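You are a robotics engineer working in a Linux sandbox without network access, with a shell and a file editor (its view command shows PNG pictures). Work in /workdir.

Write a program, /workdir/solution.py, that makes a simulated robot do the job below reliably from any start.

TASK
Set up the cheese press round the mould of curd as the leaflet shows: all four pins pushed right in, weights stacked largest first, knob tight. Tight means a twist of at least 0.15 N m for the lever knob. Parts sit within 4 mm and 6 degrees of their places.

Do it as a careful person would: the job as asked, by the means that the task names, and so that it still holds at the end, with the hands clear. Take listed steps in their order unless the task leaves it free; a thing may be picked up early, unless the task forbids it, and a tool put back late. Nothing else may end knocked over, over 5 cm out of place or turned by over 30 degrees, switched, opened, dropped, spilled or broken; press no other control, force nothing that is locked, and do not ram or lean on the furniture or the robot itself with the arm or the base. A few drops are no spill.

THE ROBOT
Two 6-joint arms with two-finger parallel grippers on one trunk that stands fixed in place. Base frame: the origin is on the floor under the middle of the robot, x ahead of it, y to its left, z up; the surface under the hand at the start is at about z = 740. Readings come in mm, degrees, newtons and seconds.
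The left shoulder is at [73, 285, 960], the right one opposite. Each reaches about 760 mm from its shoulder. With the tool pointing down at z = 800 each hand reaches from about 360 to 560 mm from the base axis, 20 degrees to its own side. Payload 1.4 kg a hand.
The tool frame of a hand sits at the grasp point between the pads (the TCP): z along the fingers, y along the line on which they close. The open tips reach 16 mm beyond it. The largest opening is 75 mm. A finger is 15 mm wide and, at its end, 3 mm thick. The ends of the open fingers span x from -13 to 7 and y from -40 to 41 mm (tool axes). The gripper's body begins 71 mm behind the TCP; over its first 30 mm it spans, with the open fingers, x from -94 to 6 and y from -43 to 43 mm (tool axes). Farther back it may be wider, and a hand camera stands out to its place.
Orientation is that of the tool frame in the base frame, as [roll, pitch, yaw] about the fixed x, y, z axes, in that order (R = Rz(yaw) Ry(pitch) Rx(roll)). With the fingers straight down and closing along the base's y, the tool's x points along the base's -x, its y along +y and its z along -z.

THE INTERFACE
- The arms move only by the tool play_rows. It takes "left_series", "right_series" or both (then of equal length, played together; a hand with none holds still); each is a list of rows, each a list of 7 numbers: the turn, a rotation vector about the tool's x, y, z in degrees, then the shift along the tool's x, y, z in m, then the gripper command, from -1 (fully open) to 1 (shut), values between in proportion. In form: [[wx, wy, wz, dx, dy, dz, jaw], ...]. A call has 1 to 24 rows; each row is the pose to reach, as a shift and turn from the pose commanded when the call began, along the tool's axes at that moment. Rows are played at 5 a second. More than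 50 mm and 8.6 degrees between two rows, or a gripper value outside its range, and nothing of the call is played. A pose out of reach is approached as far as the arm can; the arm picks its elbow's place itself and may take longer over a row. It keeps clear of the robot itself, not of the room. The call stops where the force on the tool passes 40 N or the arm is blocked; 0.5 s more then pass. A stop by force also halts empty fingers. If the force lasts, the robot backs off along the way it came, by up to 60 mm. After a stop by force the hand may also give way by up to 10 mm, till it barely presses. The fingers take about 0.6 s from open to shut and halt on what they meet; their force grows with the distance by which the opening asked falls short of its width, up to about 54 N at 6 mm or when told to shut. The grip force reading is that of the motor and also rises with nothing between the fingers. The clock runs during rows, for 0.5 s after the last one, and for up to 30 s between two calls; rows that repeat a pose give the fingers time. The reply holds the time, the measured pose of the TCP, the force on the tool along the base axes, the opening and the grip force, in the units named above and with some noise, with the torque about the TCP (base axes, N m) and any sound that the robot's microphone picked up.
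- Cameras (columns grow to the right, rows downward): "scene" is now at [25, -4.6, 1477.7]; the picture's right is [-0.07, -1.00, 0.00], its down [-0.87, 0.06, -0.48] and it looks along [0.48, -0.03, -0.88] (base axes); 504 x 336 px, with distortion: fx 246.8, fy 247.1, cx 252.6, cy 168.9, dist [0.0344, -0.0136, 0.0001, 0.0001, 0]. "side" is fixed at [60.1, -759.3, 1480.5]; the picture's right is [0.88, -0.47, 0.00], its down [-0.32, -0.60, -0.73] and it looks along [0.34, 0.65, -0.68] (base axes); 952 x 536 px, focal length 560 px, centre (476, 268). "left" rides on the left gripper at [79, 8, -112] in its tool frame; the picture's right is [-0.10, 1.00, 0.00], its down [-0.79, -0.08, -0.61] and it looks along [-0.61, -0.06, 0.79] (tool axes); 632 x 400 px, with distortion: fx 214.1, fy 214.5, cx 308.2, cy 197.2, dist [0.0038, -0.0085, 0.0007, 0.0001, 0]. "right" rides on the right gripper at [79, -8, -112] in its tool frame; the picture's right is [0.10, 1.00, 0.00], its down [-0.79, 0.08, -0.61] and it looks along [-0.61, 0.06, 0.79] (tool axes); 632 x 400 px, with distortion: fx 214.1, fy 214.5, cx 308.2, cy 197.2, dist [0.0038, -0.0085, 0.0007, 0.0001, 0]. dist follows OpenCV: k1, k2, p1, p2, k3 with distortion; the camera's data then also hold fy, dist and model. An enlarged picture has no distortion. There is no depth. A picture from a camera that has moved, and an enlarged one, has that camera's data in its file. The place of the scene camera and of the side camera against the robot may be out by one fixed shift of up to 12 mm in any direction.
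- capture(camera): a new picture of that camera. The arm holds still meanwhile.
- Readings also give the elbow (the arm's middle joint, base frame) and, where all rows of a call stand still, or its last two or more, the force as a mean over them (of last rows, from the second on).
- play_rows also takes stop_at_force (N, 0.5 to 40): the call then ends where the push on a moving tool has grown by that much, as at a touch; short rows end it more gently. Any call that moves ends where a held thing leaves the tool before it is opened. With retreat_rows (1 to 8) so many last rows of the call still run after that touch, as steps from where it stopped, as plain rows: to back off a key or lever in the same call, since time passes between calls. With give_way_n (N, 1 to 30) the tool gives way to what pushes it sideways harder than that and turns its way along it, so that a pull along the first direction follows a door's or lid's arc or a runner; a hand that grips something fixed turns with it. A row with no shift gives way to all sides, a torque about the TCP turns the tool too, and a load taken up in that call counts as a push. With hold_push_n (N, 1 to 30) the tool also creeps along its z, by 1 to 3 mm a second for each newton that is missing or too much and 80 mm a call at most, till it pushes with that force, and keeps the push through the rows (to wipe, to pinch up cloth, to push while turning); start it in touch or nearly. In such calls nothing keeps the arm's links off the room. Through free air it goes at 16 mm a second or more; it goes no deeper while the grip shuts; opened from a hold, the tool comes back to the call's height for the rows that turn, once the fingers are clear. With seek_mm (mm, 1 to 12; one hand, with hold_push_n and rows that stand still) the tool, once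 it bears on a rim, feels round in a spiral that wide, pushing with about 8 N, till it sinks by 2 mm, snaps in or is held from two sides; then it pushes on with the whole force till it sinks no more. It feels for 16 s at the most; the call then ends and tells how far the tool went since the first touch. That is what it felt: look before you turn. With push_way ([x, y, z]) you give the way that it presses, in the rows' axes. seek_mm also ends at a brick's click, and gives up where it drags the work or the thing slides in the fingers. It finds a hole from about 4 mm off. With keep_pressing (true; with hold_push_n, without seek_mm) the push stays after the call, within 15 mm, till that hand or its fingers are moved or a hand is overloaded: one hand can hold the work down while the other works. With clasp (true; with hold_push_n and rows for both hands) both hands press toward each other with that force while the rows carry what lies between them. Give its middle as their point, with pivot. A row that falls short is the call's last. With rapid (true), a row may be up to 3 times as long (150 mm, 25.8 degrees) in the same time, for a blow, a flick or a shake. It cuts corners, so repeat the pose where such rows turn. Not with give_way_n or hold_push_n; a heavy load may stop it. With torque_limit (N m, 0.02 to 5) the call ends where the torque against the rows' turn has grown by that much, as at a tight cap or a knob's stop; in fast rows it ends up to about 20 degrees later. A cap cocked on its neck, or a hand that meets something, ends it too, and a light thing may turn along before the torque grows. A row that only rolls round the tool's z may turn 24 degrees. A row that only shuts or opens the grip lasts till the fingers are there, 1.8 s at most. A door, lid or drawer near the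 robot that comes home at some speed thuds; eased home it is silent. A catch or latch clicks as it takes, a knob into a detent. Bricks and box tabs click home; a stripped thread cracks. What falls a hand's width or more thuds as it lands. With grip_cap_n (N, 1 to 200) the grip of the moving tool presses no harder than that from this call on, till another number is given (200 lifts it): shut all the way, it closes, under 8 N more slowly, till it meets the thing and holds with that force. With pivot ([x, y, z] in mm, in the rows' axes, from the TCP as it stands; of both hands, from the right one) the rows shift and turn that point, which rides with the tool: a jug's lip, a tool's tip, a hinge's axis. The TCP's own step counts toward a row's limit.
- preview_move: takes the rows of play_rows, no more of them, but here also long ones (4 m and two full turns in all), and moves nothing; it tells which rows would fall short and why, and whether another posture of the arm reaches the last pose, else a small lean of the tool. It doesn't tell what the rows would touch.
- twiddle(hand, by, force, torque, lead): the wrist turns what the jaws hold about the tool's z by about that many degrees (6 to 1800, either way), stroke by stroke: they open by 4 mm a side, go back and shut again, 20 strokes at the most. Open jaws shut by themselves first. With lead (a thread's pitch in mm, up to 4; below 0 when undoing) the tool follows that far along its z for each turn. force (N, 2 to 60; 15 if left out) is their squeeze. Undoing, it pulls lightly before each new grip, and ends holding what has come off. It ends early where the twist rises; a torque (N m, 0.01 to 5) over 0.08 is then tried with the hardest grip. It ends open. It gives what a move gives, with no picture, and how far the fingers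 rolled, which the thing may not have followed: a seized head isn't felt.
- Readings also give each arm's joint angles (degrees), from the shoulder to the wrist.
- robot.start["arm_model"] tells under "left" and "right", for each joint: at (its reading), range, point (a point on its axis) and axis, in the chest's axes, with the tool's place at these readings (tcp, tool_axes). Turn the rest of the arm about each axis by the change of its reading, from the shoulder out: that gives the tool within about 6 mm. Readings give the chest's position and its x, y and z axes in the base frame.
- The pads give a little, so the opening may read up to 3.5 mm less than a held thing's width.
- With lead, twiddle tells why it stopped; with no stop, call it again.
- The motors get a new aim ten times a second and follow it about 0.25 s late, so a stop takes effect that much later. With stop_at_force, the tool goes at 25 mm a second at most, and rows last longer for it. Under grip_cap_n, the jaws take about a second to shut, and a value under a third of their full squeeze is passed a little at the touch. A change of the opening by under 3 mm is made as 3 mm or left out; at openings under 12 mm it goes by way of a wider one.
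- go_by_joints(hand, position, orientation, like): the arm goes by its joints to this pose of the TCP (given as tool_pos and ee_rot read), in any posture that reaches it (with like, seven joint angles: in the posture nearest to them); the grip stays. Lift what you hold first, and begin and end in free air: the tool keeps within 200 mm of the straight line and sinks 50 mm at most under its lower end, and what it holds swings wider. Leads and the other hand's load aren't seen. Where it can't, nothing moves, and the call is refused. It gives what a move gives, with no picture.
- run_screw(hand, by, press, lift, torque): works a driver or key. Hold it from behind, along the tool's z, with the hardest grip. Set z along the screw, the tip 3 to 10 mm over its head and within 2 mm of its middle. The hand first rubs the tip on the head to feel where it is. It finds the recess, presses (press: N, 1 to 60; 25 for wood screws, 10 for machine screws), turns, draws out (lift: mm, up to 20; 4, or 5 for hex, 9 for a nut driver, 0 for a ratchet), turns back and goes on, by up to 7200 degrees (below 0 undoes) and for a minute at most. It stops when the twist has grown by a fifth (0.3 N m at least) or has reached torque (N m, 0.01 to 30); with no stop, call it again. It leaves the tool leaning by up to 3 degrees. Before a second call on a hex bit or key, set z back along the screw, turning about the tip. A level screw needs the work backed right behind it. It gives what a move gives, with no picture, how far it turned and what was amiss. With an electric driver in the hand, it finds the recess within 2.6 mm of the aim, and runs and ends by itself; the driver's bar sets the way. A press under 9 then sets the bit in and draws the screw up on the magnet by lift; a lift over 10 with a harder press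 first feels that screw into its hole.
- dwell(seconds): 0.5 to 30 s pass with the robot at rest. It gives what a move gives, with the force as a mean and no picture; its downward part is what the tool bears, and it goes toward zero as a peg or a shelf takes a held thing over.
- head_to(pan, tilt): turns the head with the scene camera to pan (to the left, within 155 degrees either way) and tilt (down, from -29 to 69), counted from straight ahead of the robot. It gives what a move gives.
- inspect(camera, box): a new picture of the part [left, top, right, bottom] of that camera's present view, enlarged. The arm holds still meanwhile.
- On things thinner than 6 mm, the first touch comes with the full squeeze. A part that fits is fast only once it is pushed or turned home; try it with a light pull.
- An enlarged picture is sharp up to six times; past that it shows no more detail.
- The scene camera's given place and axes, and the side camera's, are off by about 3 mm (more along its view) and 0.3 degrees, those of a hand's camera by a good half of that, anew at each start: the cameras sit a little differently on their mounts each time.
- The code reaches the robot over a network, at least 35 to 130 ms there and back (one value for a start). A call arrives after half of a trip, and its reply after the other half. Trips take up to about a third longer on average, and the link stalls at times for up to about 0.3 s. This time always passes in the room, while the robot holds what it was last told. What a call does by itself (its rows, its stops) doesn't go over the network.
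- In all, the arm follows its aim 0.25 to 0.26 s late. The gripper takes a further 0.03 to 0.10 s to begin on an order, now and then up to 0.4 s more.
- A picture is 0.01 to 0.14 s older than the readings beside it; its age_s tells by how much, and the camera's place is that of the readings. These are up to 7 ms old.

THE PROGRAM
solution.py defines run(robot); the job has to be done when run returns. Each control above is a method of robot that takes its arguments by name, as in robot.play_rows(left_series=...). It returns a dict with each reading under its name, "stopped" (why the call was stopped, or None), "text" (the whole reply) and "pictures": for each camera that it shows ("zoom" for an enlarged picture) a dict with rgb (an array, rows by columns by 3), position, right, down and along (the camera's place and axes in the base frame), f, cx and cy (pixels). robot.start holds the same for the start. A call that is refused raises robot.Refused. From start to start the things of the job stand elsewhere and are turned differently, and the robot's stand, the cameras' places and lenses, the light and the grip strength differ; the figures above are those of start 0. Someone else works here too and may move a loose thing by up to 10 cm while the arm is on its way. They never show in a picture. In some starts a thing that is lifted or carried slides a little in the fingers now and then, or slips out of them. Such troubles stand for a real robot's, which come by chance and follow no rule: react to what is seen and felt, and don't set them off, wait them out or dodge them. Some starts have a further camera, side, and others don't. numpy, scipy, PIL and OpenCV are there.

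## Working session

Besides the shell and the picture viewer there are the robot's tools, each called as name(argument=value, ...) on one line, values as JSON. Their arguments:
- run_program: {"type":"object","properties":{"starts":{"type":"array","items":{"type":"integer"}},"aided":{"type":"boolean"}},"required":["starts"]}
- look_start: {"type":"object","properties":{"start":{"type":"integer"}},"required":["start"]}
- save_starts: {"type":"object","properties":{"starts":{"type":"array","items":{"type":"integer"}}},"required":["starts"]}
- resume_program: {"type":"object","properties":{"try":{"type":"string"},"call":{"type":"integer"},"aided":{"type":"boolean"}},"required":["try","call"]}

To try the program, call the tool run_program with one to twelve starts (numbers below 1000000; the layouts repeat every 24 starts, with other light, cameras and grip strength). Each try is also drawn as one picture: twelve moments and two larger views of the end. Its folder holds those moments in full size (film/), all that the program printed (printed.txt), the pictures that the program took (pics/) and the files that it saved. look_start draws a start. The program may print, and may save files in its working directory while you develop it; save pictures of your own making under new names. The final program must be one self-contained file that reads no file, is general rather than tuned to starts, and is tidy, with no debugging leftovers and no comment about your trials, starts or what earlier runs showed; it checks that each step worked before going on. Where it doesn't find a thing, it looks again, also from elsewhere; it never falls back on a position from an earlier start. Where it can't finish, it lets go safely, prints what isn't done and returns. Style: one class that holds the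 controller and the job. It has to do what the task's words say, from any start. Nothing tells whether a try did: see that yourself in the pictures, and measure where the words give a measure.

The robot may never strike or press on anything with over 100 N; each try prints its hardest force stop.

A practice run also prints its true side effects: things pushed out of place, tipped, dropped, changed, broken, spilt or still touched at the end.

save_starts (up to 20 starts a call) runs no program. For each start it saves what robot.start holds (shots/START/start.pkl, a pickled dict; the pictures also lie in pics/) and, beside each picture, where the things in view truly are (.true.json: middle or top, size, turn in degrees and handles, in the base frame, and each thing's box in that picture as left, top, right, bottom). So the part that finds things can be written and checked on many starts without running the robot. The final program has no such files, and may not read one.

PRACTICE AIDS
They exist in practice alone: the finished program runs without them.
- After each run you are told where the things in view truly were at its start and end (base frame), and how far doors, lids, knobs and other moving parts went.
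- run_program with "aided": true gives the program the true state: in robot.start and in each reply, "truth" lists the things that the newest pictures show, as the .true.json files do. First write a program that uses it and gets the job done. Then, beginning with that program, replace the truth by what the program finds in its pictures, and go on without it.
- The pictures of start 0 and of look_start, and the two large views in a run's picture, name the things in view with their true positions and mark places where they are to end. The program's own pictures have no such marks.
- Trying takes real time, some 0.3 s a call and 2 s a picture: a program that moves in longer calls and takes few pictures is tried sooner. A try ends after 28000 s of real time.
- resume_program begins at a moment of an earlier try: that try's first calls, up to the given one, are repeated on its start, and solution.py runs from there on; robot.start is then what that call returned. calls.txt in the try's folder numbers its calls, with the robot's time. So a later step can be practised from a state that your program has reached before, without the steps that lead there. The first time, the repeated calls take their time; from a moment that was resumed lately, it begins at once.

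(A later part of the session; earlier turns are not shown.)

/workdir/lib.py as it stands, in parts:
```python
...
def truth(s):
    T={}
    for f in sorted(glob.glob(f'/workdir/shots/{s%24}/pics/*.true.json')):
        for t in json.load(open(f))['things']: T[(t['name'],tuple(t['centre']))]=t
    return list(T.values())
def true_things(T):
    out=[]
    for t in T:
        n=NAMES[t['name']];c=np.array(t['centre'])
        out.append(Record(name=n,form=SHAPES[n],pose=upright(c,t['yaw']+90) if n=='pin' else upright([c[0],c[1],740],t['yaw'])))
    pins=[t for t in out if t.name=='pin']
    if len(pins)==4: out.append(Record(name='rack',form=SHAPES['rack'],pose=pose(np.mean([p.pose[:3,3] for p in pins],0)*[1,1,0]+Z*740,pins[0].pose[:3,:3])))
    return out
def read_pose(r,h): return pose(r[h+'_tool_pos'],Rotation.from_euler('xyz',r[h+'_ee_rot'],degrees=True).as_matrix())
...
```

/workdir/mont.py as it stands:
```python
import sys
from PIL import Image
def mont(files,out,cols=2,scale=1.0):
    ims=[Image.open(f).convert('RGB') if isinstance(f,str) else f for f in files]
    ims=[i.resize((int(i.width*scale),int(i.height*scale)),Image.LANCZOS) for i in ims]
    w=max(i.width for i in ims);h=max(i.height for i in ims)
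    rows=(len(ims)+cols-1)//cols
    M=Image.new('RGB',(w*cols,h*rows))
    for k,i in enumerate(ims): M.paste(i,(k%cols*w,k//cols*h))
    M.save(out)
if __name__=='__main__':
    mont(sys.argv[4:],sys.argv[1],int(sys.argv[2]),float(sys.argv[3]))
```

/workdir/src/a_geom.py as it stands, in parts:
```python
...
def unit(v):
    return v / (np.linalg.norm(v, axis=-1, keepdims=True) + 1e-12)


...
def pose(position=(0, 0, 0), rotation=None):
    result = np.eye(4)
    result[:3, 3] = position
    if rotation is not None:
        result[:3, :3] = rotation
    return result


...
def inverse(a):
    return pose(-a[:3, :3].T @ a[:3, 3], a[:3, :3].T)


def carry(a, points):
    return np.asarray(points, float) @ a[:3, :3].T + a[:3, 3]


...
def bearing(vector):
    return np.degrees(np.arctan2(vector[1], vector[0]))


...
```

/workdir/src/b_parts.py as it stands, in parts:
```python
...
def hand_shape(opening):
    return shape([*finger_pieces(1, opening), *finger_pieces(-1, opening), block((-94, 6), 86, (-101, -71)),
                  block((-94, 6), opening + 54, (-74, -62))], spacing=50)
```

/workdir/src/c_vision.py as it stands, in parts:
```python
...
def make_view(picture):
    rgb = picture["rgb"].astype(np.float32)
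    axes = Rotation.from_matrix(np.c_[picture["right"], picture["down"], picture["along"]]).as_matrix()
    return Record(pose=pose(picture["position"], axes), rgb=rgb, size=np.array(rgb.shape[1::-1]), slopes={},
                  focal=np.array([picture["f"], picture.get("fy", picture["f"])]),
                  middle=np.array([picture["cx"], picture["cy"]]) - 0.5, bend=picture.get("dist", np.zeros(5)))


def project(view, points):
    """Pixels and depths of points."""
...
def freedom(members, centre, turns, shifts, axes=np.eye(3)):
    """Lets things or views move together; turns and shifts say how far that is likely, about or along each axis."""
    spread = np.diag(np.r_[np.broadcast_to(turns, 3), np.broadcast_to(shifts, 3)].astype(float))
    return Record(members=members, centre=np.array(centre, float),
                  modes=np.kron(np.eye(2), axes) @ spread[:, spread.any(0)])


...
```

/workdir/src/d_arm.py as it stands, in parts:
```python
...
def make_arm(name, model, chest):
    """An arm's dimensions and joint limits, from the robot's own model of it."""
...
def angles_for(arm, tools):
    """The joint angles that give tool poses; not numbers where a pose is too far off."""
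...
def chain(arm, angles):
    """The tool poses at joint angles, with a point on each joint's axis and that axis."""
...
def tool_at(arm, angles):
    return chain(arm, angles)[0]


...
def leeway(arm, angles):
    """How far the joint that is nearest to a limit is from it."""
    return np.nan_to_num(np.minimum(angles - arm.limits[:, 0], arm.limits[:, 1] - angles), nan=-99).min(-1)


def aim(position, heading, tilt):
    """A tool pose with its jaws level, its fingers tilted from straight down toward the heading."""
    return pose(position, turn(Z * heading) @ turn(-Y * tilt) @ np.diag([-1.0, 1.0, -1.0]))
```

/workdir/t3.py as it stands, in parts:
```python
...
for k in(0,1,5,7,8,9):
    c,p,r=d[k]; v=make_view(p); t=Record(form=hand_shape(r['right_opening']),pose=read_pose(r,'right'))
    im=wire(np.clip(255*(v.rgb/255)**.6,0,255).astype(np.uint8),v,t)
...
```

```bash
cd /workdir && cat > t7.py <<'E'
from lib import *
log,a,q0=pickle.load(open('runs/010_start21/log.pkl','rb'))
things=true_things(truth(21))
P0=tool_at(a,q0); print(q0)
ref=None
for tag,q,r,p in log:
    R=read_pose(r,'right'); qr=angles_for(a,R)
    s='%-11s cmd-q0 %s read-q0 %s'%(tag,np.array2string(q-q0,precision=1),np.array2string(qr-q0,precision=2))
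    if p is not None:
        v=make_view(p); hand=Record(form=hand_shape(r['right_opening']),pose=R.copy())
        if ref is not None:
            v.pose=ref@v.pose; hand.pose=ref@hand.pose
        fit([v],things,[freedom([v,hand],R[:3,3],3,6)],[hand],rough=ref is None)
        if ref is None: ref=hand.pose@inverse(R)
        qt=angles_for(a,hand.pose)
        s+=' dp read %s true %s'%(np.array2string(R[:3,3]-P0[:3,3],precision=1),np.array2string(hand.pose[:3,3]-P0[:3,3],precision=1))
    print(s.replace('  ',' '))
E
python t7.py
```

```text
[ 21.88   0.91 105.68  38.45   1.79  -2.56]
go     cmd-q0 [ 0. -0. 0. 0. 0. -0.] read-q0 [-0.24 -0.68 -1.4  2.95 -0.78 0.77]
approach1  cmd-q0 [ 0.3 1.2 -1.2 1.  0.8 0.7] read-q0 [-0.18 0.26 0.08 -0.04 0.02 0.09] dp read [ 0. -1.1 -2. ] true [ 0.5 -0.4 -2.5]
approach1  cmd-q0 [ 0.3 1.2 -1.2 1.  0.8 0.7] read-q0 [-0.26 0.39 0.13 -0.22 0.31 0.1 ] dp read [ 0.2 -0.7 -2.8] true [ 0.6 -0.3 -3.3]
approach1  cmd-q0 [ 0.3 1.2 -1.2 1.  0.8 0.7] read-q0 [-0.  0.43 -0.31 0.48 -0.09 0.23] dp read [-0.4 -0.3 -1.6] true [ 0.1 0.4 -2. ]
lean0.5   cmd-q0 [ 0.1 0.5 -0.6 0.4 0.4 0.4] read-q0 [-0.04 0.38 -0.29 0.41 -0.01 0.12] dp read [-0.2 -0.3 -1.3] true [ 0.3 0.6 -1.9]
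lean0.0   cmd-q0 [ 0. -0.2 -0.1 -0.1 0.  0. ] read-q0 [-0.1  0.32 -0.25 0.33 -0.13 0.15] dp read [ 0.2 -0.9 -1. ] true [ 0.3 0.4 -1.7]
lean-0.5  cmd-q0 [-0.1 -1.  0.5 -0.7 -0.4 -0.4] read-q0 [-0.16 0.29 -0.22 0.33 -0.2  0.11] dp read [ 0.3 -1.5 -1. ] true [ 0.  0.4 -1.9]
lean-0.8  cmd-q0 [-0.2 -1.4 0.8 -1. -0.6 -0.6] read-q0 [-0.26 -0.19 -0.11 -0.11 -0.21 -0.37] dp read [ 2. -2. 2.] true [2. 0.9 0.7]
lean0.0   cmd-q0 [ 0. -0.2 -0.1 -0.1 0.  0. ] read-q0 [-0.08 -0.22 -0.03 -0.16 -0.16 -0.3 ] dp read [ 1.3 -0.8 1.8] true [1.4 0.7 1. ]
approach-1 cmd-q0 [-0.3 -1.7 1. -1.2 -0.8 -0.7] read-q0 [ 0.15 -0.68 0.16 -0.08 0.13 -0.26] dp read [-0.6 1.  3.3] true [-1.  4.6 1.1]
approach-1 cmd-q0 [-0.3 -1.7 1. -1.2 -0.8 -0.7] read-q0 [-0.08 -0.13 -0.44 -0.01 0.32 -0.53] dp read [2.2 0.9 3.5] true [1.9 4.5 1.5]
approach-1 cmd-q0 [-0.3 -1.7 1. -1.2 -0.8 -0.7] read-q0 [-0.12 -0.37 -0.16 -0.18 -0.05 -0.56] dp read [ 2.1 -0.6 3.5] true [1.8 2.9 1.6]
lean-0.5  cmd-q0 [-0.1 -1.  0.5 -0.7 -0.4 -0.4] read-q0 [-0.06 -0.3 -0.22 -0.08 0.01 -0.52] dp read [ 1.8 -0.1 3.3] true [2. 2.9 1.5]
lean0.0   cmd-q0 [ 0. -0.2 -0.1 -0.1 0.  0. ] read-q0 [-0.1 -0.34 -0.18 -0.08 0.08 -0.47] dp read [ 1.6 -0.2 3.3] true [1.8 2.6 1.6]
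lean0.5   cmd-q0 [ 0.1 0.5 -0.6 0.4 0.4 0.4] read-q0 [-0.02 -0.21 -0.19 -0.09 0.19 -0.08] dp read [1.2 0.9 2.6] true [1.5 2.9 1.3]
lean0.8   cmd-q0 [ 0.2 0.9 -1.  0.7 0.6 0.6] read-q0 [ 0.03 0.1 -0.27 0.18 0.28 0.03] dp read [0.2 1.2 0.7] true [ 0.6 3. -0.3]
lean0.0   cmd-q0 [ 0. -0.2 -0.1 -0.1 0.  0. ] read-q0 [-0.01 0.01 -0.19 0.08 0.11 -0. ] dp read [0.5 0.5 0.9] true [ 0.4 2.9 -0.3]
approach  cmd-q0 [ 0.3 1.2 -1.2 1.  0.8 0.7] read-q0 [-0.08 0.24 0.13 0.03 0.09 0.42] dp read [-0.9 -0.3 -2.3] true [-0.4 0.5 -2.9]
creep    cmd-q0 [ 0.4 1.3 -1.3 1.1 0.9 0.8] read-q0 [ 0.01 0.44 0.05 -0.08 0.14 0.49] dp read [-0.5 0.7 -2.8] true [-0.1 1.3 -3.5]
creep    cmd-q0 [ 0.5 1.4 -1.4 1.1 0.9 0.9] read-q0 [ 0.36 0.51 -0.08 0.08 0.04 0.77] dp read [-1.3 2.7 -2.7] true [-0.6 3.5 -3.5]
creep    cmd-q0 [ 0.6 1.5 -1.5 1.2 1.1 1. ] read-q0 [ 0.4  0.55 -0.1  0.06 0.21 0.81] dp read [-1.5 3.5 -2.8] true [-0.8 4.2 -3.2]
creep    cmd-q0 [ 0.7 1.6 -1.6 1.4 1.1 1.1] read-q0 [ 0.46 0.59 -0.12 0.03 0.12 0.94] dp read [-1.4 3.8 -2.9] true [-0.6 4.5 -3.3]
creep    cmd-q0 [ 0.8 1.7 -1.7 1.5 1.2 1.2] read-q0 [ 0.37 0.89 -0.59 0.62 0.7  0.94] dp read [-1.9 4.8 -2.9] true [-1.1 5.5 -3.6]
creep    cmd-q0 [ 0.9 1.8 -1.8 1.6 1.4 1.3] read-q0 [ 0.41 0.97 -0.62 0.56 0.67 1.14] dp read [-1.7 5.2 -3.1] true [-0.7 5.8 -3.8]
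creep    cmd-q0 [ 1.  1.9 -1.9 1.6 1.5 1.4] read-q0 [ 0.63 1.  -0.65 0.56 0.7  1.24] dp read [-2.2 6.7 -3.1] true [-1.5 7.4 -3.9]
creep    cmd-q0 [ 1.1 2. -2.  1.8 1.6 1.5] read-q0 [ 0.86 1.14 -0.93 0.89 0.73 1.34] dp read [-2.8 8.2 -2.9] true [-2.2 8.7 -3.5]
creep    cmd-q0 [ 1.2 2.1 -2.1 1.9 1.6 1.6] read-q0 [ 0.97 1.17 -0.98 0.91 0.76 1.44] dp read [-3.  9.1 -2.8] true [-2.2 9.6 -3.7]
creep    cmd-q0 [ 1.3 2.2 -2.2 2.  1.8 1.7] read-q0 [ 1.05 1.59 -1.39 1.41 1.11 1.5 ] dp read [-3.7 10.5 -3.7] true [-3.1 11.3 -4.5]
creep    cmd-q0 [ 1.4 2.3 -2.3 2.1 1.9 1.8] read-q0 [ 1.11 1.65 -1.52 1.58 1.27 1.54] dp read [-4.1 11.3 -3.6] true [-3.5 12.2 -4.3]
creep    cmd-q0 [ 1.5 2.4 -2.4 2.1 2.  1.9] read-q0 [ 1.15 1.61 -1.48 1.48 1.25 1.58] dp read [-4. 11.6 -3.4] true [-3.3 12.4 -4.2]
away    cmd-q0 [ 0.1 1.7 -1.6 1.2 1.  0.7] read-q0 [ 0.6  1.61 -1.5  1.5  1.05 1.28]
dither0.8  cmd-q0 [ 0. -0.2 -0.1 -0.1 0.  0. ] read-q0 [ 0.39 0.45 -0.63 0.49 0.18 0.15] dp read [-0.2 3.3 0.2] true [-0.3 6.6 -1.5]
away    cmd-q0 [ 0.4 1.2 -1.5 1.1 0.8 0.3] read-q0 [ 0.59 0.51 -0.6  0.41 0.38 0.15]
dither0.8  cmd-q0 [ 0. -0.2 -0.1 -0.1 0.  0. ] read-q0 [ 0.25 0.39 -0.55 0.37 0.16 0.04] dp read [0.3 2.4 0.3] true [-0.  5.6 -1.2]
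away    cmd-q0 [-0.1 1.2 -1.2 0.7 0.5 0.6] read-q0 [ 0.26 0.47 -0.64 0.47 0.19 0.12]
dither0.8  cmd-q0 [ 0. -0.2 -0.1 -0.1 0.  0. ] read-q0 [ 0.2  0.3 -0.46 0.37 0.19 -0. ] dp read [0. 2. 0.3] true [-0.1 4.8 -1.2]
away    cmd-q0 [ 0.5 1.6 -0.8 1.2 0.6 1.1] read-q0 [ 0.34 0.66 -0.47 0.42 0.4  0.67]
dither0.5  cmd-q0 [ 0. -0.2 -0.1 -0.1 0.  0. ] read-q0 [ 0.15 0.1 -0.39 0.29 0.07 0.04] dp read [0.3 1.4 1.2] true [-0.2 4.3 -0.3]
away    cmd-q0 [ 0.  1.2 -0.9 0.7 1.  0.4] read-q0 [ 0.24 0.19 -0.5  0.42 0.21 0.11]
dither0.5  cmd-q0 [ 0. -0.2 -0.1 -0.1 0.  0. ] read-q0 [ 0.21 0.21 -0.38 0.27 0.09 0.01] dp read [0.1 1.8 0.5] true [-0.3 4.5 -0.6]
away    cmd-q0 [ 0.1 1.3 -1.6 0.5 0.4 1. ] read-q0 [ 0.12 0.43 -0.5  0.18 0.21 0.26]
dither0.5  cmd-q0 [ 0. -0.2 -0.1 -0.1 0.  0. ] read-q0 [ 0.09 0.41 -0.53 0.23 0.14 0.07] dp read [1.1 1.6 0.3] true [ 0.7 4.3 -1.1]
```

```bash
cd /workdir && cat > t8.py <<'E'
from lib import *
print('   '+' '.join('%-13s'%n for n in ('frame','bar','lever','rack'))+' '.join('%-8s'%n for n in ('pan','mould','follower','plunger','black','red','green','yellow','knob')))
for s in range(24):
    T={t.name:t for t in true_things(truth(s))}
    f=lambda n:'%3d,%4d,%4d'%(*T[n].pose[:2,3],bearing(T[n].pose[:3,0])) if n in T else '-'*13
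    g=lambda n:'%3d,%4d'%(*T[n].pose[:2,3],) if n in T else '-'*8
    print('%2d'%s,*[f(n) for n in ('frame','bar','lever','rack')],*[g(n) for n in ('pan','mould','follower','plunger','black','red','green','yellow','knob')])
E
python t8.py; ls shots/1/pics start0/pics runs/005*/ | head -40
```

```text
   frame         bar           lever         rack         pan      mould    follower plunger  black    red      green    yellow   knob    
 0 471, -17, -89 337, -82, -93 236, -82,-100 283,-389,   2 515, 291 308, 165 348, 341 274, 372 399,-308 552,-390 561,-304 394,-385 381,-446
 1 493, -56,  86 338, -52, -88 235,  44,  89 279,-271, -26 483, 217 333, 168 319, 375 237, 245 419,-297 694,-384 529,-312 459,-416 542,-440
 2 556,  -8,-102 389, -38, -94 294, -63, -83 308,-378, -11 342, 382 391, 150 541, 296 385, 269 442,-324 518,-361 549,-256 466,-432 588,-592
 3 547, -60, -82 369, -55,-107 277, -75, -92 322,-402,  11 596, 197 378, 184 388, 434 509, 329 465,-286 552,-453 587,-308 529,-371 426,-511
 4 540, -98, -89 396, -35, -91 310, -56, -90 372,-369,   0 540, 158 386, 228 616, 310 378, 363 463,-360 673,-430 566,-417 541,-491 663,-503
 5 510, -20, -90 359, -41, -87 286, -68, -93 367,-297,  -6 544, 220 355, 270 523, 423 438, 360 552,-231 732,-263 707,-178 471,-261 574,-431
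 6 533, -59,  79 360,-140, -84 279, -77, -89 348,-371,  -5 648, 238 448, 181 576, 372 348, 338 441,-317 627,-372 554,-316 511,-442 526,-652
 7 484, 235, -90 353, 221, -88 236, 273, -93 304, -64,   8 618, 490 358, 507 445, 633 371, 423 395,  27 551,-142 501,  29 466,-140 573,-216
 8 510, 180, -90 369, 254, -86 291, 281, -87 299, -91,   1 656, 453 476, 517 346, 614 470, 406 442, -70 652,-201 584, -37 547,-106 562,-233
 9 492, -40, -96 350, -26, -95 251, -40, -91 255,-383,   1 521, 284 301, 206 479, 436 220, 319 439,-261 521,-379 543,-299 391,-440 594,-510
10 446, 223, -90 325, 260, -90 242, 281, -83 314, -20,   4 546, 474 359, 508 373, 722 601, 669 439, -29 593, -44 588,  52 447,-132 606,-203
11 474, 136, -93 336, 187, -86 244, 269, -87 281,-185,  14 533, 383 347, 392 335, 559 435, 353 336,  -6 667,-179 576, -92 485,-232 589,-306
12 505, -86, -89 333,-110, -84 242, -91, -94 246,-407,   1 591, 196 286, 202 457, 341 392, 260 341,-355 535,-495 587,-351 497,-328 412,-444
13 510, -20, -90 355, -60,  92 289, 287,  88 302,-352,  -6 529, 246 391, 261 399, 440 635, 215 465,-271 627,-352 546,-280 505,-366 437,-468
14 547,  76, -77 375, -32, -87 274, -71, -93 356,-272, -13 342, 184 420, 336 545, 374 366, 586 484,-149 657,-267 562,-190 503,-287 575,-447
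15 602, -77,  91 431, -73, -98 336, -51, -94 393,-421,   1 582, 239 443, 147 490, 378 360, 328 372,-262 667,-469 632,-331 531,-407 546,-511
16 560,-120, -90 416,-188, -80 327, -46, -91 391,-412,  18 601, 173 430, 136 465, 267 364, 217 545,-347 598,-464 726,-362 490,-428 555,-587
17 536, 222, -88 391, 178, -95 305, 282, -88 344,-160,  18 577, 513 392, 392 380, 576 485, 634 454, -67 550, -16 633,   1 572,-107 505,-170
18 604, -77, -98 434,  -9, -88 340, -41, -89 357,-397, -10 703, 260 385, 193 513, 281 400, 278 433,-230 576,-396 619,-308 472,-404 634,-485
19 534, -89, -84 372, -38,  97 289, -82, -89 336,-437, -12 559, 182 405, 181 456, 372 283, 121 456,-348 662,-400 578,-344 566,-494 435,-505
20 510, 180, -90 369, 256, -80 293, 283, -90 358, -82,   4 707, 479 395, 493 568, 623 646, 346 463, -35 623, -56 539, -43 446,-126 423,-209
21 518, -72, -87 380,-111,  83 277, -67, -90 346,-385, -18 507, 199 327, 186 459, 334 389, 333 478,-301 541,-417 568,-298 449,-396 626,-472
22 557, 171, -99 387, 226, -89 296, 284,-101 336,-133,  -3 675, 496 444, 483 400, 702 379, 631 349,  36 674,-154 517, -57 447, -86 422,-261
23 472, 255,  83 308, 238, -90 237, 277, -94 286, -89, -22 563, 593 317, 511 331, 643 435, 544 409, -16 643, -30 560, -27 444,-110 418,-291
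runs/005_start0/:
calls.txt
film
film.png
pics
printed.txt
solution.py
zoom.pkl

runs/005_start1/:
calls.txt
film
film.png
pics
printed.txt
solution.py
zoom.pkl

runs/005_start15/:
calls.txt
film
film.png
pics
printed.txt
solution.py
zoom.pkl

shots/1/pics:
000_left.json
000_left.png
000_left.true.json
000_right.json
000_right.png
000_right.true.json
000_scene.json
000_scene.png
000_scene.true.json
000_side.json
000_side.png
000_side.true.json
```

look_start(start=6)

```text
time_s: 0.0
left_tool_pos: [271.8, -4.1, 984.4]
left_ee_rot: [-179.8, 0.4, 179.3]
left_force: [0.7, 0.4, 0.6]
left_moment: [-0.02, 0.01, -0.04]
left_opening: 75.0
left_gripper_force: 0.0
left_joint angles: [50.0, 28.5, 0.0, 67.8, 83.3, 90.2, 49.4]
left_elbow: [154.0, 188.0, 1191.9]
right_tool_pos: [300.8, -260.0, 980.7]
right_ee_rot: [-179.3, 0.4, -179.8]
right_force: [-0.5, 0.0, 0.0]
right_moment: [0.02, -0.03, 0.01]
right_opening: 75.0
right_gripper_force: 0.1
right_joint angles: [8.5, 3.1, 0.0, 101.1, 75.4, 90.7, 8.3]
right_elbow: [93.9, -294.9, 1224.0]
chest position: [0.1, 0.1, 960.0]
chest axes: [[1.0, -0.0004, 0.0], [0.0004, 1.0, 0.0], [0.0, 0.0, 1.0]]
head pan, tilt: [-16.0, 50.7]
pictures: runs/011_start6/pics/000_scene.png, runs/011_start6/pics/000_right.png, runs/011_start6/pics/000_left.png, runs/011_start6/pics/000_side.png
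```

View /workdir/runs/011_start6/pics/000_side.png

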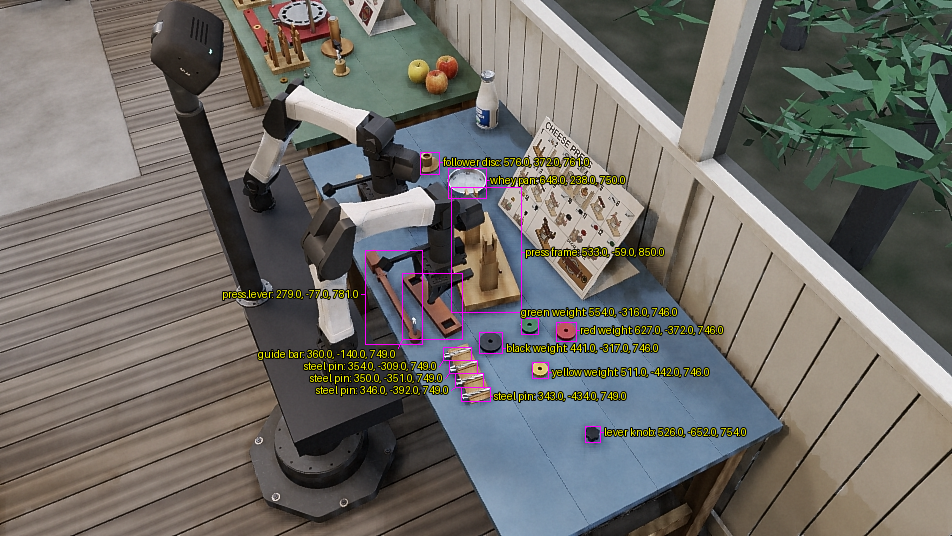

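View /workdir/runs/011_start6/pics/000_scene.png

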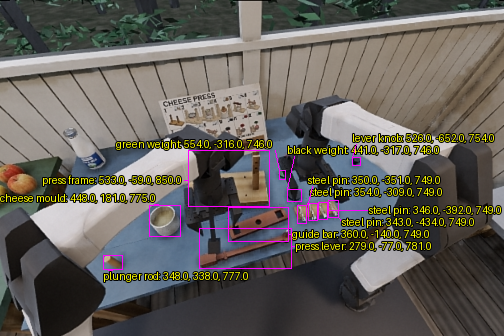

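```bash
cd /workdir && cat > t9.py <<'E'
from lib import *
st=pickle.load(open('shots/0/start.pkl','rb'))
A={h:make_arm(h,st['arm_model'][h],np.array(st['chest position'])) for h in('left','right')}
def best(arm,pts,opts):
    # pts list of positions all to be reached with the same (heading,tilt); returns least |tilt| with leeway>=8
    out=None
    for hd,tl in opts:
        q=angles_for(arm,np.array([aim(p,hd,tl) for p in pts]))
        if leeway(arm,q).min()>6 and q[:,2].min()>25:
            if out is None or abs(tl)<abs(out): out=tl
    return out
xs=range(340,621,40)
for name,f,opts in [
  ('bar/lever over posts (least tilt; L|R)',lambda x,y:[(x,y+30,990),(x,y+30,885)],[(h,t) for h in(90,-90) for t in range(-40,56,5)]),
  ('pin A',lambda x,y:[(x-85,y+115,897),(x-22,y+115,897),(x-22,y+115,930)],[(0,t) for t in range(-10,76,5)]),
  ('pin B',lambda x,y:[(x-85,y-55,897),(x-22,y-55,897),(x-22,y-55,950)],[(0,t) for t in range(-10,76,5)]),
  ('weight',lambda x,y:[(x,y-120,1020),(x,y-120,945)],[(h,t) for h in range(-90,91,15) for t in range(0,56,5)])]:
    print(name); print('      '+''.join('%8d'%x for x in xs))
    for y in range(280,-161,-40):
        print('%5d '%y+''.join('%8s'%'|'.join('--' if v is None else '%2d'%v for v in[best(A[h],f(x,y),opts) for h in A]) for x in xs))
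E
python t9.py
```

```text
bar/lever over posts (least tilt; L|R)
           340     380     420     460     500     540     580     620
  280     0|--    0|--    0|--   --|--   --|--   --|--   --|--   --|--
  240     0|--    0|--    0|--   --|--   --|--   --|--   --|--   --|--
  200     0|50    0|55    0|--  -20|--   --|--   --|--   --|--   --|--
  160     0|45    0|50    0|55  -15|--  -35|--   --|--   --|--   --|--
  120     0|35    0|40   -5|50  -10|55  -25|--   --|--   --|--   --|--
   80     0|25    5|35   -5|40  -15|50  -25|--  -40|--   --|--   --|--
   40     5|20   10|25   15|35  -15|45  -25|55  -40|--   --|--   --|--
    0    10|15   15|20   20|30   30|40  -25|50  -40|--   --|--   --|--
  -40    15|10   20|15   25|20   35|35   50|45   --|--   --|--   --|--
  -80    15| 5   25|10   30|20   40|25  55|-25  --|-40   --|--   --|--
 -120    25| 5   30|10  40|-10  50|-15  --|-25  --|-40   --|--   --|--
 -160    30| 0   40| 0   45|-5  55|-10  --|-25   --|--   --|--   --|--
pin A
           340     380     420     460     500     540     580     620
  280     0|--    0|--    0|--    0|--    5|--   10|--   20|--   30|--
  240     0|--    0|--    0|--    0|--    5|--   10|--   20|--   25|--
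  200     0|--    0|--    0|--    0|--    5|--   10|--   20|--   25|--
  160     0|--    0|--    0|--    0|--    5|--   10|--   20|--   25|--
  120     0|75    0|75    0|75    0|--    5|--   10|--   20|--   30|--
   80     0|55    0|60    0|60    0|65    5|70   10|--   20|--   30|--
   40     0|35    0|40    0|45    0|55    5|60   15|65   25|75   30|--
    0     0|20    0|25    0|35    5|40   10|50   15|55   25|60   35|70
  -40     0|10    0|15    0|25    5|30   10|40   20|45   30|55   40|60
  -80     0| 0    0| 5    5|15   10|20   20|30   25|40   35|45   45|55
 -120     0| 0    0| 0   10| 5   15|15   25|25   35|30   40|40   50|45
 -160     0| 0   10| 0   15| 0   25|10   30|15   40|25   50|35   55|40
pin B
           340     380     420     460     500     540     580     620
  280     0|70    0|75    0|75    0|--    5|--   10|--   20|--   30|--
  240     0|55    0|55    0|60    0|65   10|70   15|75   25|--   30|--
  200     0|35    0|40    0|45    5|55   10|60   15|65   25|70   35|--
  160     0|20    0|25    0|35    5|40   10|50   20|55   30|60   35|70
  120     0|10    0|15    5|25   10|30   15|40   25|45   35|55   40|60
   80     0| 5    5|10   10|15   15|25   20|30   30|40   40|45   45|55
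   40     0| 0    5| 5   15|10   20|15   30|25   35|30   45|40   50|50
    0    10| 0   15| 0   20| 5   30|10   35|20   45|25   50|35   60|45
  -40    15| 0   25| 0   30| 0   40| 5   45|15   50|20   60|30   70|40
  -80    30| 0   35| 0   45| 0   50| 5   55|10   60|20   70|25   --|35
 -120    50| 0   55| 0   55| 0   60| 5   65|10   75|15   --|25   --|30
 -160    70| 0   70| 0   70| 0   75| 0   --| 5   --|15   --|20   --|30
weight
           340     380     420     460     500     540     580     620
  280    10|35   10|40   15|45   15|50   20|55   30|--   35|--   45|--
  240    10|30   10|35   15|40   20|45   25|50   30|--   40|--   45|--
  200    10|25   15|30   15|35   20|40   30|45   35|50   45|--   50|--
  160    15|20   15|25   20|30   25|35   30|40   40|45   45|55   55|--
  120    15|15   20|20   25|25   30|30   35|35   45|45   50|50   55|55
   80    20|15   25|15   30|20   35|25   40|30   45|40   55|45   --|55
   40    25|10   30|15   35|15   40|20   45|30   50|35   --|45   --|50
    0    30|10   35|10   40|15   45|20   50|25   55|30   --|40   --|45
  -40    35|10   40|10   45|15   50|15   55|20   --|30   --|35   --|45
  -80    45| 5   50|10   55|10   --|15   --|20   --|30   --|35   --|45
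 -120    50| 5   55|10   --|10   --|15   --|20   --|25   --|35   --|40
 -160    --| 5   --|10   --|10   --|15   --|20   --|25   --|35   --|40
```

```bash
cd /workdir && cat mont.py | head -20; sed -n 1,60p t6.py; python - <<'E'
import pickle,glob
for s in(0,1,15):
    z=pickle.load(open(f'/workdir/runs/005_start{s}/zoom.pkl','rb')); print(type(z),len(z), list(z)[:12] if isinstance(z,dict) else [type(a) for a in z][:3])
import os
print([s for s in range(24) if os.path.exists(f'/workdir/shots/{s}/pics/000_side.png')])
E
```

```text
import sys
from PIL import Image
def mont(files,out,cols=2,scale=1.0):
    ims=[Image.open(f).convert('RGB') if isinstance(f,str) else f for f in files]
    ims=[i.resize((int(i.width*scale),int(i.height*scale)),Image.LANCZOS) for i in ims]
    w=max(i.width for i in ims);h=max(i.height for i in ims)
    rows=(len(ims)+cols-1)//cols
    M=Image.new('RGB',(w*cols,h*rows))
    for k,i in enumerate(ims): M.paste(i,(k%cols*w,k//cols*h))
    M.save(out)
if __name__=='__main__':
    mont(sys.argv[4:],sys.argv[1],int(sys.argv[2]),float(sys.argv[3]))
from lib import *
for s in range(24):
    d=pickle.load(open(f'shots/{s}/start.pkl','rb'))
    for h in('left','right'):
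        a=make_arm(h,d['arm_model'][h],np.array(d['chest position'])); t=read_pose(d,h); q=angles_for(a,t)
        if s<2: print(a.base,a.links,a.tip,a.limits.ravel(),q,d[h+'_joint angles'])
        assert apart(tool_at(a,q),t)[0]<1e-6 and apart(tool_at(a,q),t)[1]<1e-6
    if s%3==0: print(s,a.base,d['left_tool_pos'],d['right_tool_pos'],d['head pan, tilt'],{c:(p['f'],p['rgb'].shape[:2]) for c,p in d['pictures'].items()},carry(inverse(t),d['pictures']['right']['position']))
q=np.array([10,20,90,40,20,30.]);J=joint_rates(a,q)
print(np.abs(np.array([np.r_[turn_of(tool_at(a,q+e*.01)@inverse(tool_at(a,q))),(tool_at(a,q+e*.01)-tool_at(a,q))[:3,3]]*100 for e in np.eye(6)]).T-J).max())
<class 'dict'> 32 ['side', 'side:press frameL', 'side:press frameR', 'side:press frameBL', 'side:press frameBR', 'side:whey pan', 'side:cheese mould', 'side:follower disc', 'side:guide bar', 'side:plunger rod', 'side:press leverL', 'side:press leverR']
<class 'dict'> 32 ['side', 'side:press frameL', 'side:press frameR', 'side:press frameBL', 'side:press frameBR', 'side:whey pan', 'side:cheese mould', 'side:follower disc', 'side:guide bar', 'side:plunger rod', 'side:press leverL', 'side:press leverR']
<class 'dict'> 32 ['side', 'side:press frameL', 'side:press frameR', 'side:press frameBL', 'side:press frameBR', 'side:whey pan', 'side:cheese mould', 'side:follower disc', 'side:guide bar', 'side:plunger rod', 'side:press leverL', 'side:press leverR']
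[0, 1, 2, 3, 4, 5, 6, 7, 8, 9, 10, 11, 12, 13, 14, 15, 16, 17, 18, 19, 20, 21, 22, 23]
```

```bash
cd /workdir && cat > t10.py <<'E'
from lib import *
ims=[]
for s in (5,7,16,20):
    d=pickle.load(open(f'shots/{s}/start.pkl','rb'))
    v=make_view(d['pictures']['side']); th=true_things(truth(s))
    fit([v],th,[freedom([v],v.pose[:3,3],.4,8)],rough=True)
    im=np.clip(v.rgb,0,255).astype(np.uint8).copy()
    k=1
    for x in range(100,1001,100):
        p=project(v,np.array([[x,y,740.] for y in range(-900,1001,50)]))[0]
        cv2.polylines(im,[(p*16).astype(np.int32)],False,(255,255,0) if x%500 else (255,0,0),1,cv2.LINE_AA,4)
    for y in range(-900,1001,100):
        p=project(v,np.array([[x,y,740.] for x in range(100,1001,50)]))[0]
        cv2.polylines(im,[(p*16).astype(np.int32)],False,(255,255,0) if y%500 else (255,0,0),1,cv2.LINE_AA,4)
    ims.append(Image.fromarray(im))
mont(ims,'v/a.png',2,1.0)
E
python t10.py
```

```text
(no output)
```

View /workdir/v/a.png

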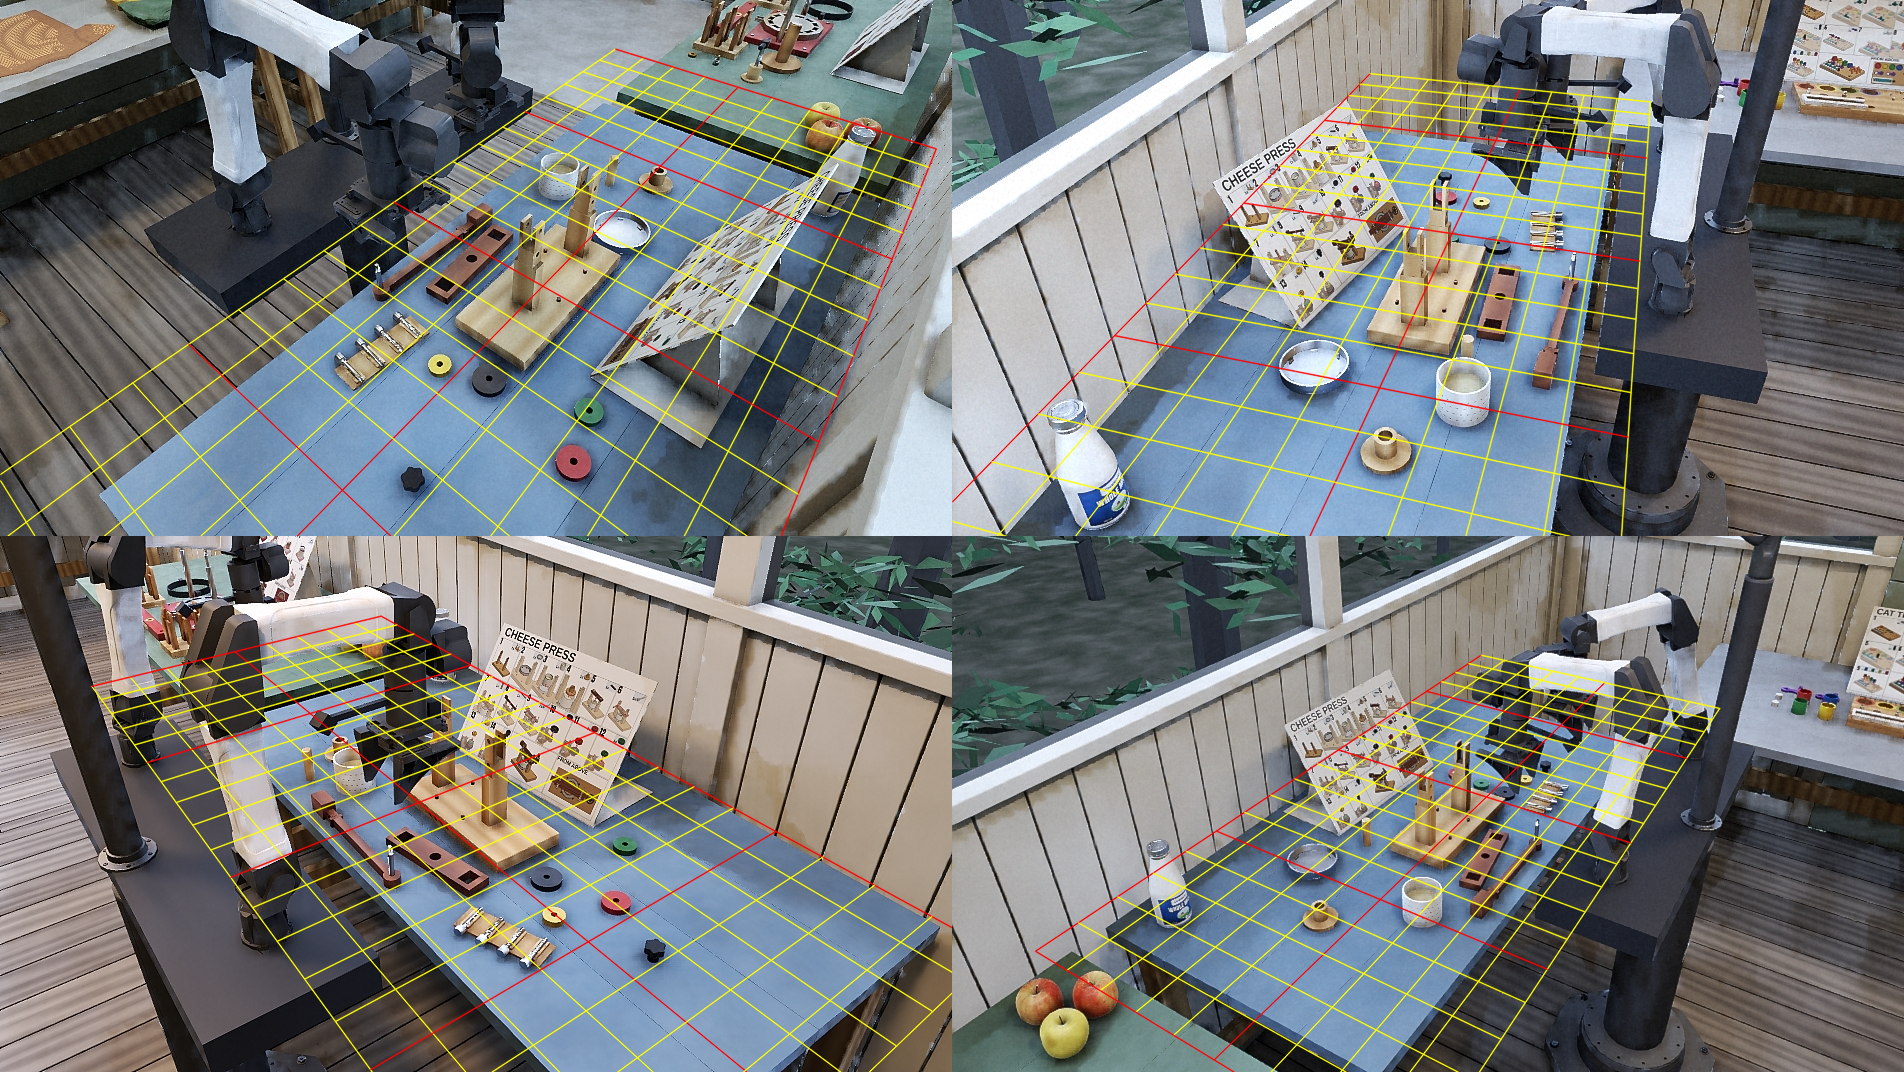

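```bash
cd /workdir && cat >> lib.py <<'E'
def ray(v,px):
    f=(np.array(px,float)-v.middle)/v.focal
    g=f.copy()
    for _ in range(5):
        s=g@g; g=f/(1+v.bend[0]*s+v.bend[1]*s*s)
    return unit(v.pose[:3,:3]@np.r_[g,1])
def onplane(v,px,z=740):
    r=ray(v,px); e=v.pose[:3,3]; return e+r*(z-e[2])/r[2]
def sideview(s,cam='side'):
    d=pickle.load(open(f'/workdir/shots/{s}/start.pkl','rb'))
    v=make_view(d['pictures'][cam]); th=true_things(truth(s))
    fit([v],th,[freedom([v],v.pose[:3,3],.4,8)],rough=True); return v
E
cat > t10.py <<'E'
from lib import *
v7,v16,v5,v20=[sideview(s) for s in(7,16,5,20)]
def tri(obs):
    A=sum(np.eye(3)-np.outer(ray(v,p),ray(v,p)) for v,p in obs); b=sum((np.eye(3)-np.outer(ray(v,p),ray(v,p)))@v.pose[:3,3] for v,p in obs); return np.linalg.solve(A,b)
print('shelf FL',tri([(v7,(651,347)),(v20,(1540-952,901-536))]),'BL',tri([(v7,(813,367)),(v20,(1657-952,949-536))]))
print('shelf FR',tri([(v16,(380,954-536)),(v5,(226,287))]),'BR',tri([(v16,(234,1046-536)),(v5,(143,229))]))
for v,b0,b1,t0,t1 in[(v7,(353,328),(462,222),(261,181),(400,106)),(v16,(595,292),(468,205),(660,146),(505,86)),(v20,(386,301),(478,232),(332,190),(438,134)),(v5,(592,373),(730,215),(722,329),(838,162))]:
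    a,b=onplane(v,b0),onplane(v,b1); u=unit(b-a)
    r=ray(v,t0); e=v.pose[:3,3]; t=e+r*((a-e)@u)/(r@u)
    print(a,b,np.linalg.norm(a-b),t-a,bearing(u))
ims=[]
for s in(0,7,10,18):
    v=sideview(s,'scene'); ims.append(Image.fromarray(v.rgb.astype(np.uint8)))
mont(ims,'v/a.png',2,1.5)
E
python t10.py
```

```text
shelf FL [156.31 426.74 840.71] BL [-80.61 421.91 839.66]
shelf FR [ 165.39 -424.82  860.12] BR [ -52.56 -447.36  867.11]
[678.65 389.45 740.  ] [592.28 -23.21 740.  ] 421.6038991141577 [156.85 -32.83 261.04] -101.82148173255294
[ 727.13 -283.35  740.  ] [733.23 145.89 740.  ] 429.2871385758469 [129.21  -1.84 274.61] 89.18578762911112
[723.22 360.46 740.  ] [708.39 -50.86 740.  ] 411.5927250499539 [143.51  -5.18 265.83] -92.06546929307778
[ 674.08 -109.64  740.  ] [699.   427.85 740.  ] 538.0737615658885 [142.83  -6.62 242.74] 87.34602436935579
```

View /workdir/v/a.png

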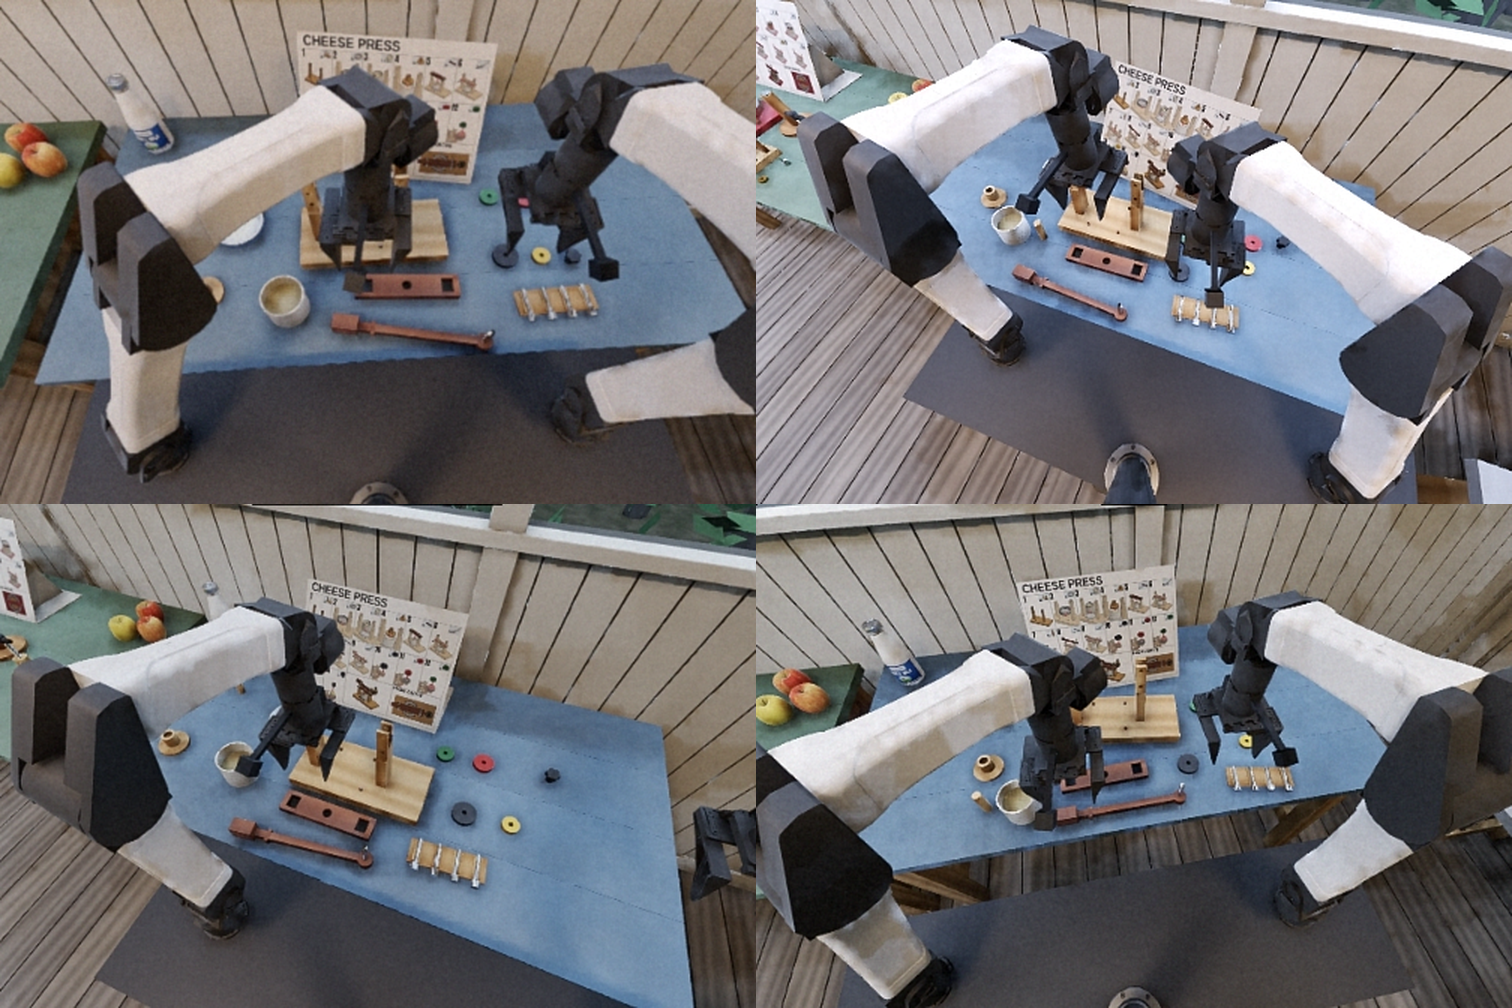

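```bash
cd /workdir && cat > t10.py <<'E'
from lib import *
def tri(obs):
    A=sum(np.eye(3)-np.outer(ray(v,p),ray(v,p)) for v,p in obs); b=sum((np.eye(3)-np.outer(ray(v,p),ray(v,p)))@v.pose[:3,3] for v,p in obs); return np.linalg.solve(A,b)
v7,v20,v16=[sideview(s) for s in(7,20,16)]; h7=sideview(7,'scene'); h18=sideview(18,'scene')
print(tri([(v7,(651,347)),(h7,(99.0,264.7)),(v20,(588,365))]), tri([(h18,((1372-756)/1.5,(826-504)/1.5)),(v16,(380,418))]))
ims=[]
def box(im,v,lo,hi):
    for k in range(3):
        for a,b in itertools.product((0,1),(0,1)):
            P=np.zeros((20,3)); P[:,k]=np.linspace(lo[k],hi[k],20); P[:,(k+1)%3]=(lo,hi)[a][(k+1)%3]; P[:,(k+2)%3]=(lo,hi)[b][(k+2)%3]
            cv2.polylines(im,[(project(v,P)[0]*16).astype(np.int32)],False,(0,255,0),1,cv2.LINE_AA,4)
for s,v in((7,v7),(16,v16)):
    im=v.rgb.astype(np.uint8).copy(); box(im,v,(-120,-420,843),(130,420,893))
    d=pickle.load(open(f'shots/{s}/start.pkl','rb'))
    for h in('left','right'):
        a=make_arm(h,d['arm_model'][h],np.array(d['chest position'])); T,P,A=chain(a,angles_for(a,read_pose(d,h)))
        for p,r in [*[(p,40) for p in P],(carry(T,[-44,0,-125]),32),(carry(T,[87,8*a.side,-122]),20)]:
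            px,dep=project(v,p); cv2.circle(im,tuple(px.astype(int)),int(r*v.focal[0]/dep),(255,0,0),1)
    ims.append(Image.fromarray(im))
mont(ims,'v/a.png',2,1.0)
E
python t10.py
```

```text
[ 75.35 442.46 868.97] [ 150.86 -472.3   906.05]
```

View /workdir/v/a.png

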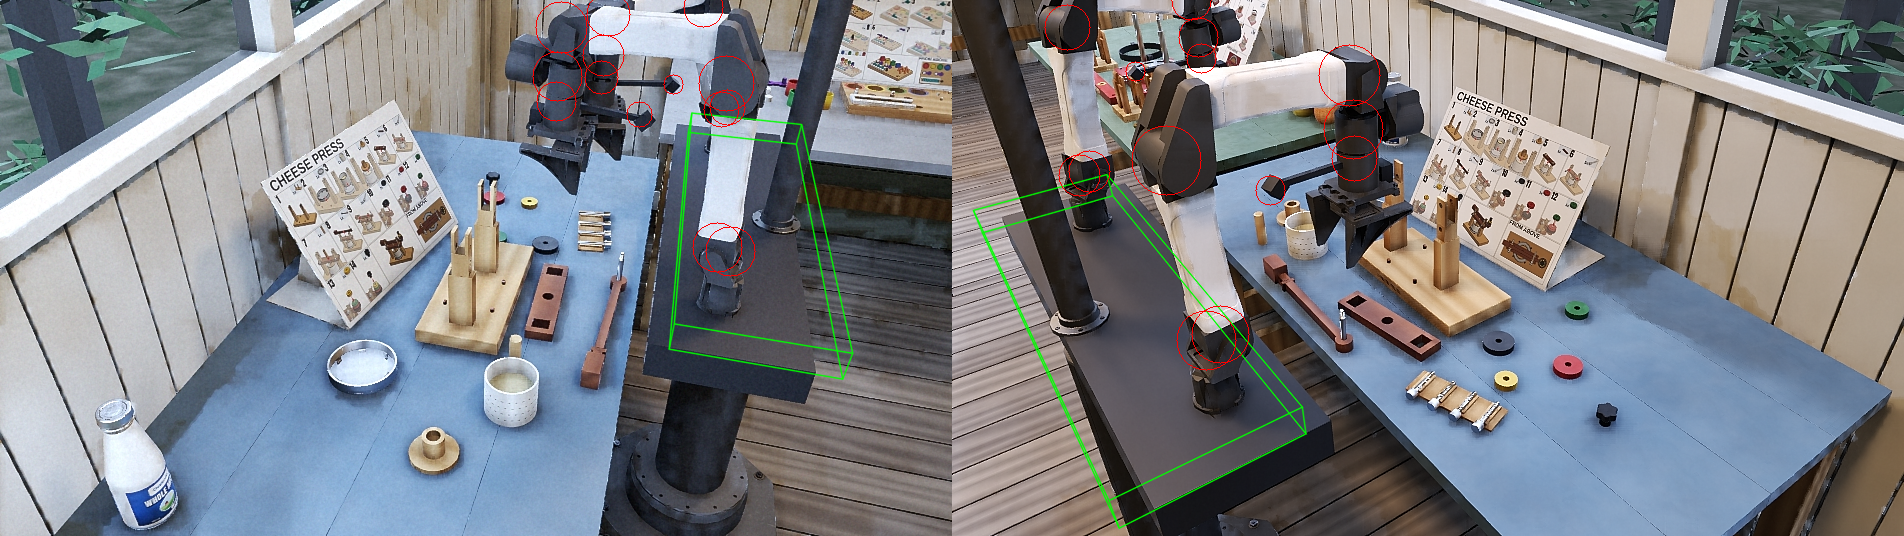

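```bash
cd /workdir && sed -i 's/(-120,-420,843),(130,420,893)/(-85,-420,790),(160,420,840)/; s/for s,v in((7,v7),(16,v16)):/for s,v in((7,v7),(16,v16),(7,h7),(18,h18)):/; s/(carry(T,\[-44,0,-125\]),32),/(carry(T,[-44,0,-125]),32),(P[4]+A[4]*-60,35),/' t10.py && python t10.py && python -c "
from PIL import Image
im=Image.open('/workdir/v/a.png'); W=Image.new('RGB',(1300,536+336)); W.paste(im.crop((450,0,952,536)),(0,0)); W.paste(im.crop((952,0,1500,536)),(510,0)); W.paste(im.crop((0,536,504,872)),(0,536)); W.paste(im.crop((952,536,1456,872)),(510,536)); W.crop((0,0,1060,872)).save('/workdir/v/a.png')"
```

```text
[ 75.35 442.46 868.97] [ 150.86 -472.3   906.05]
```

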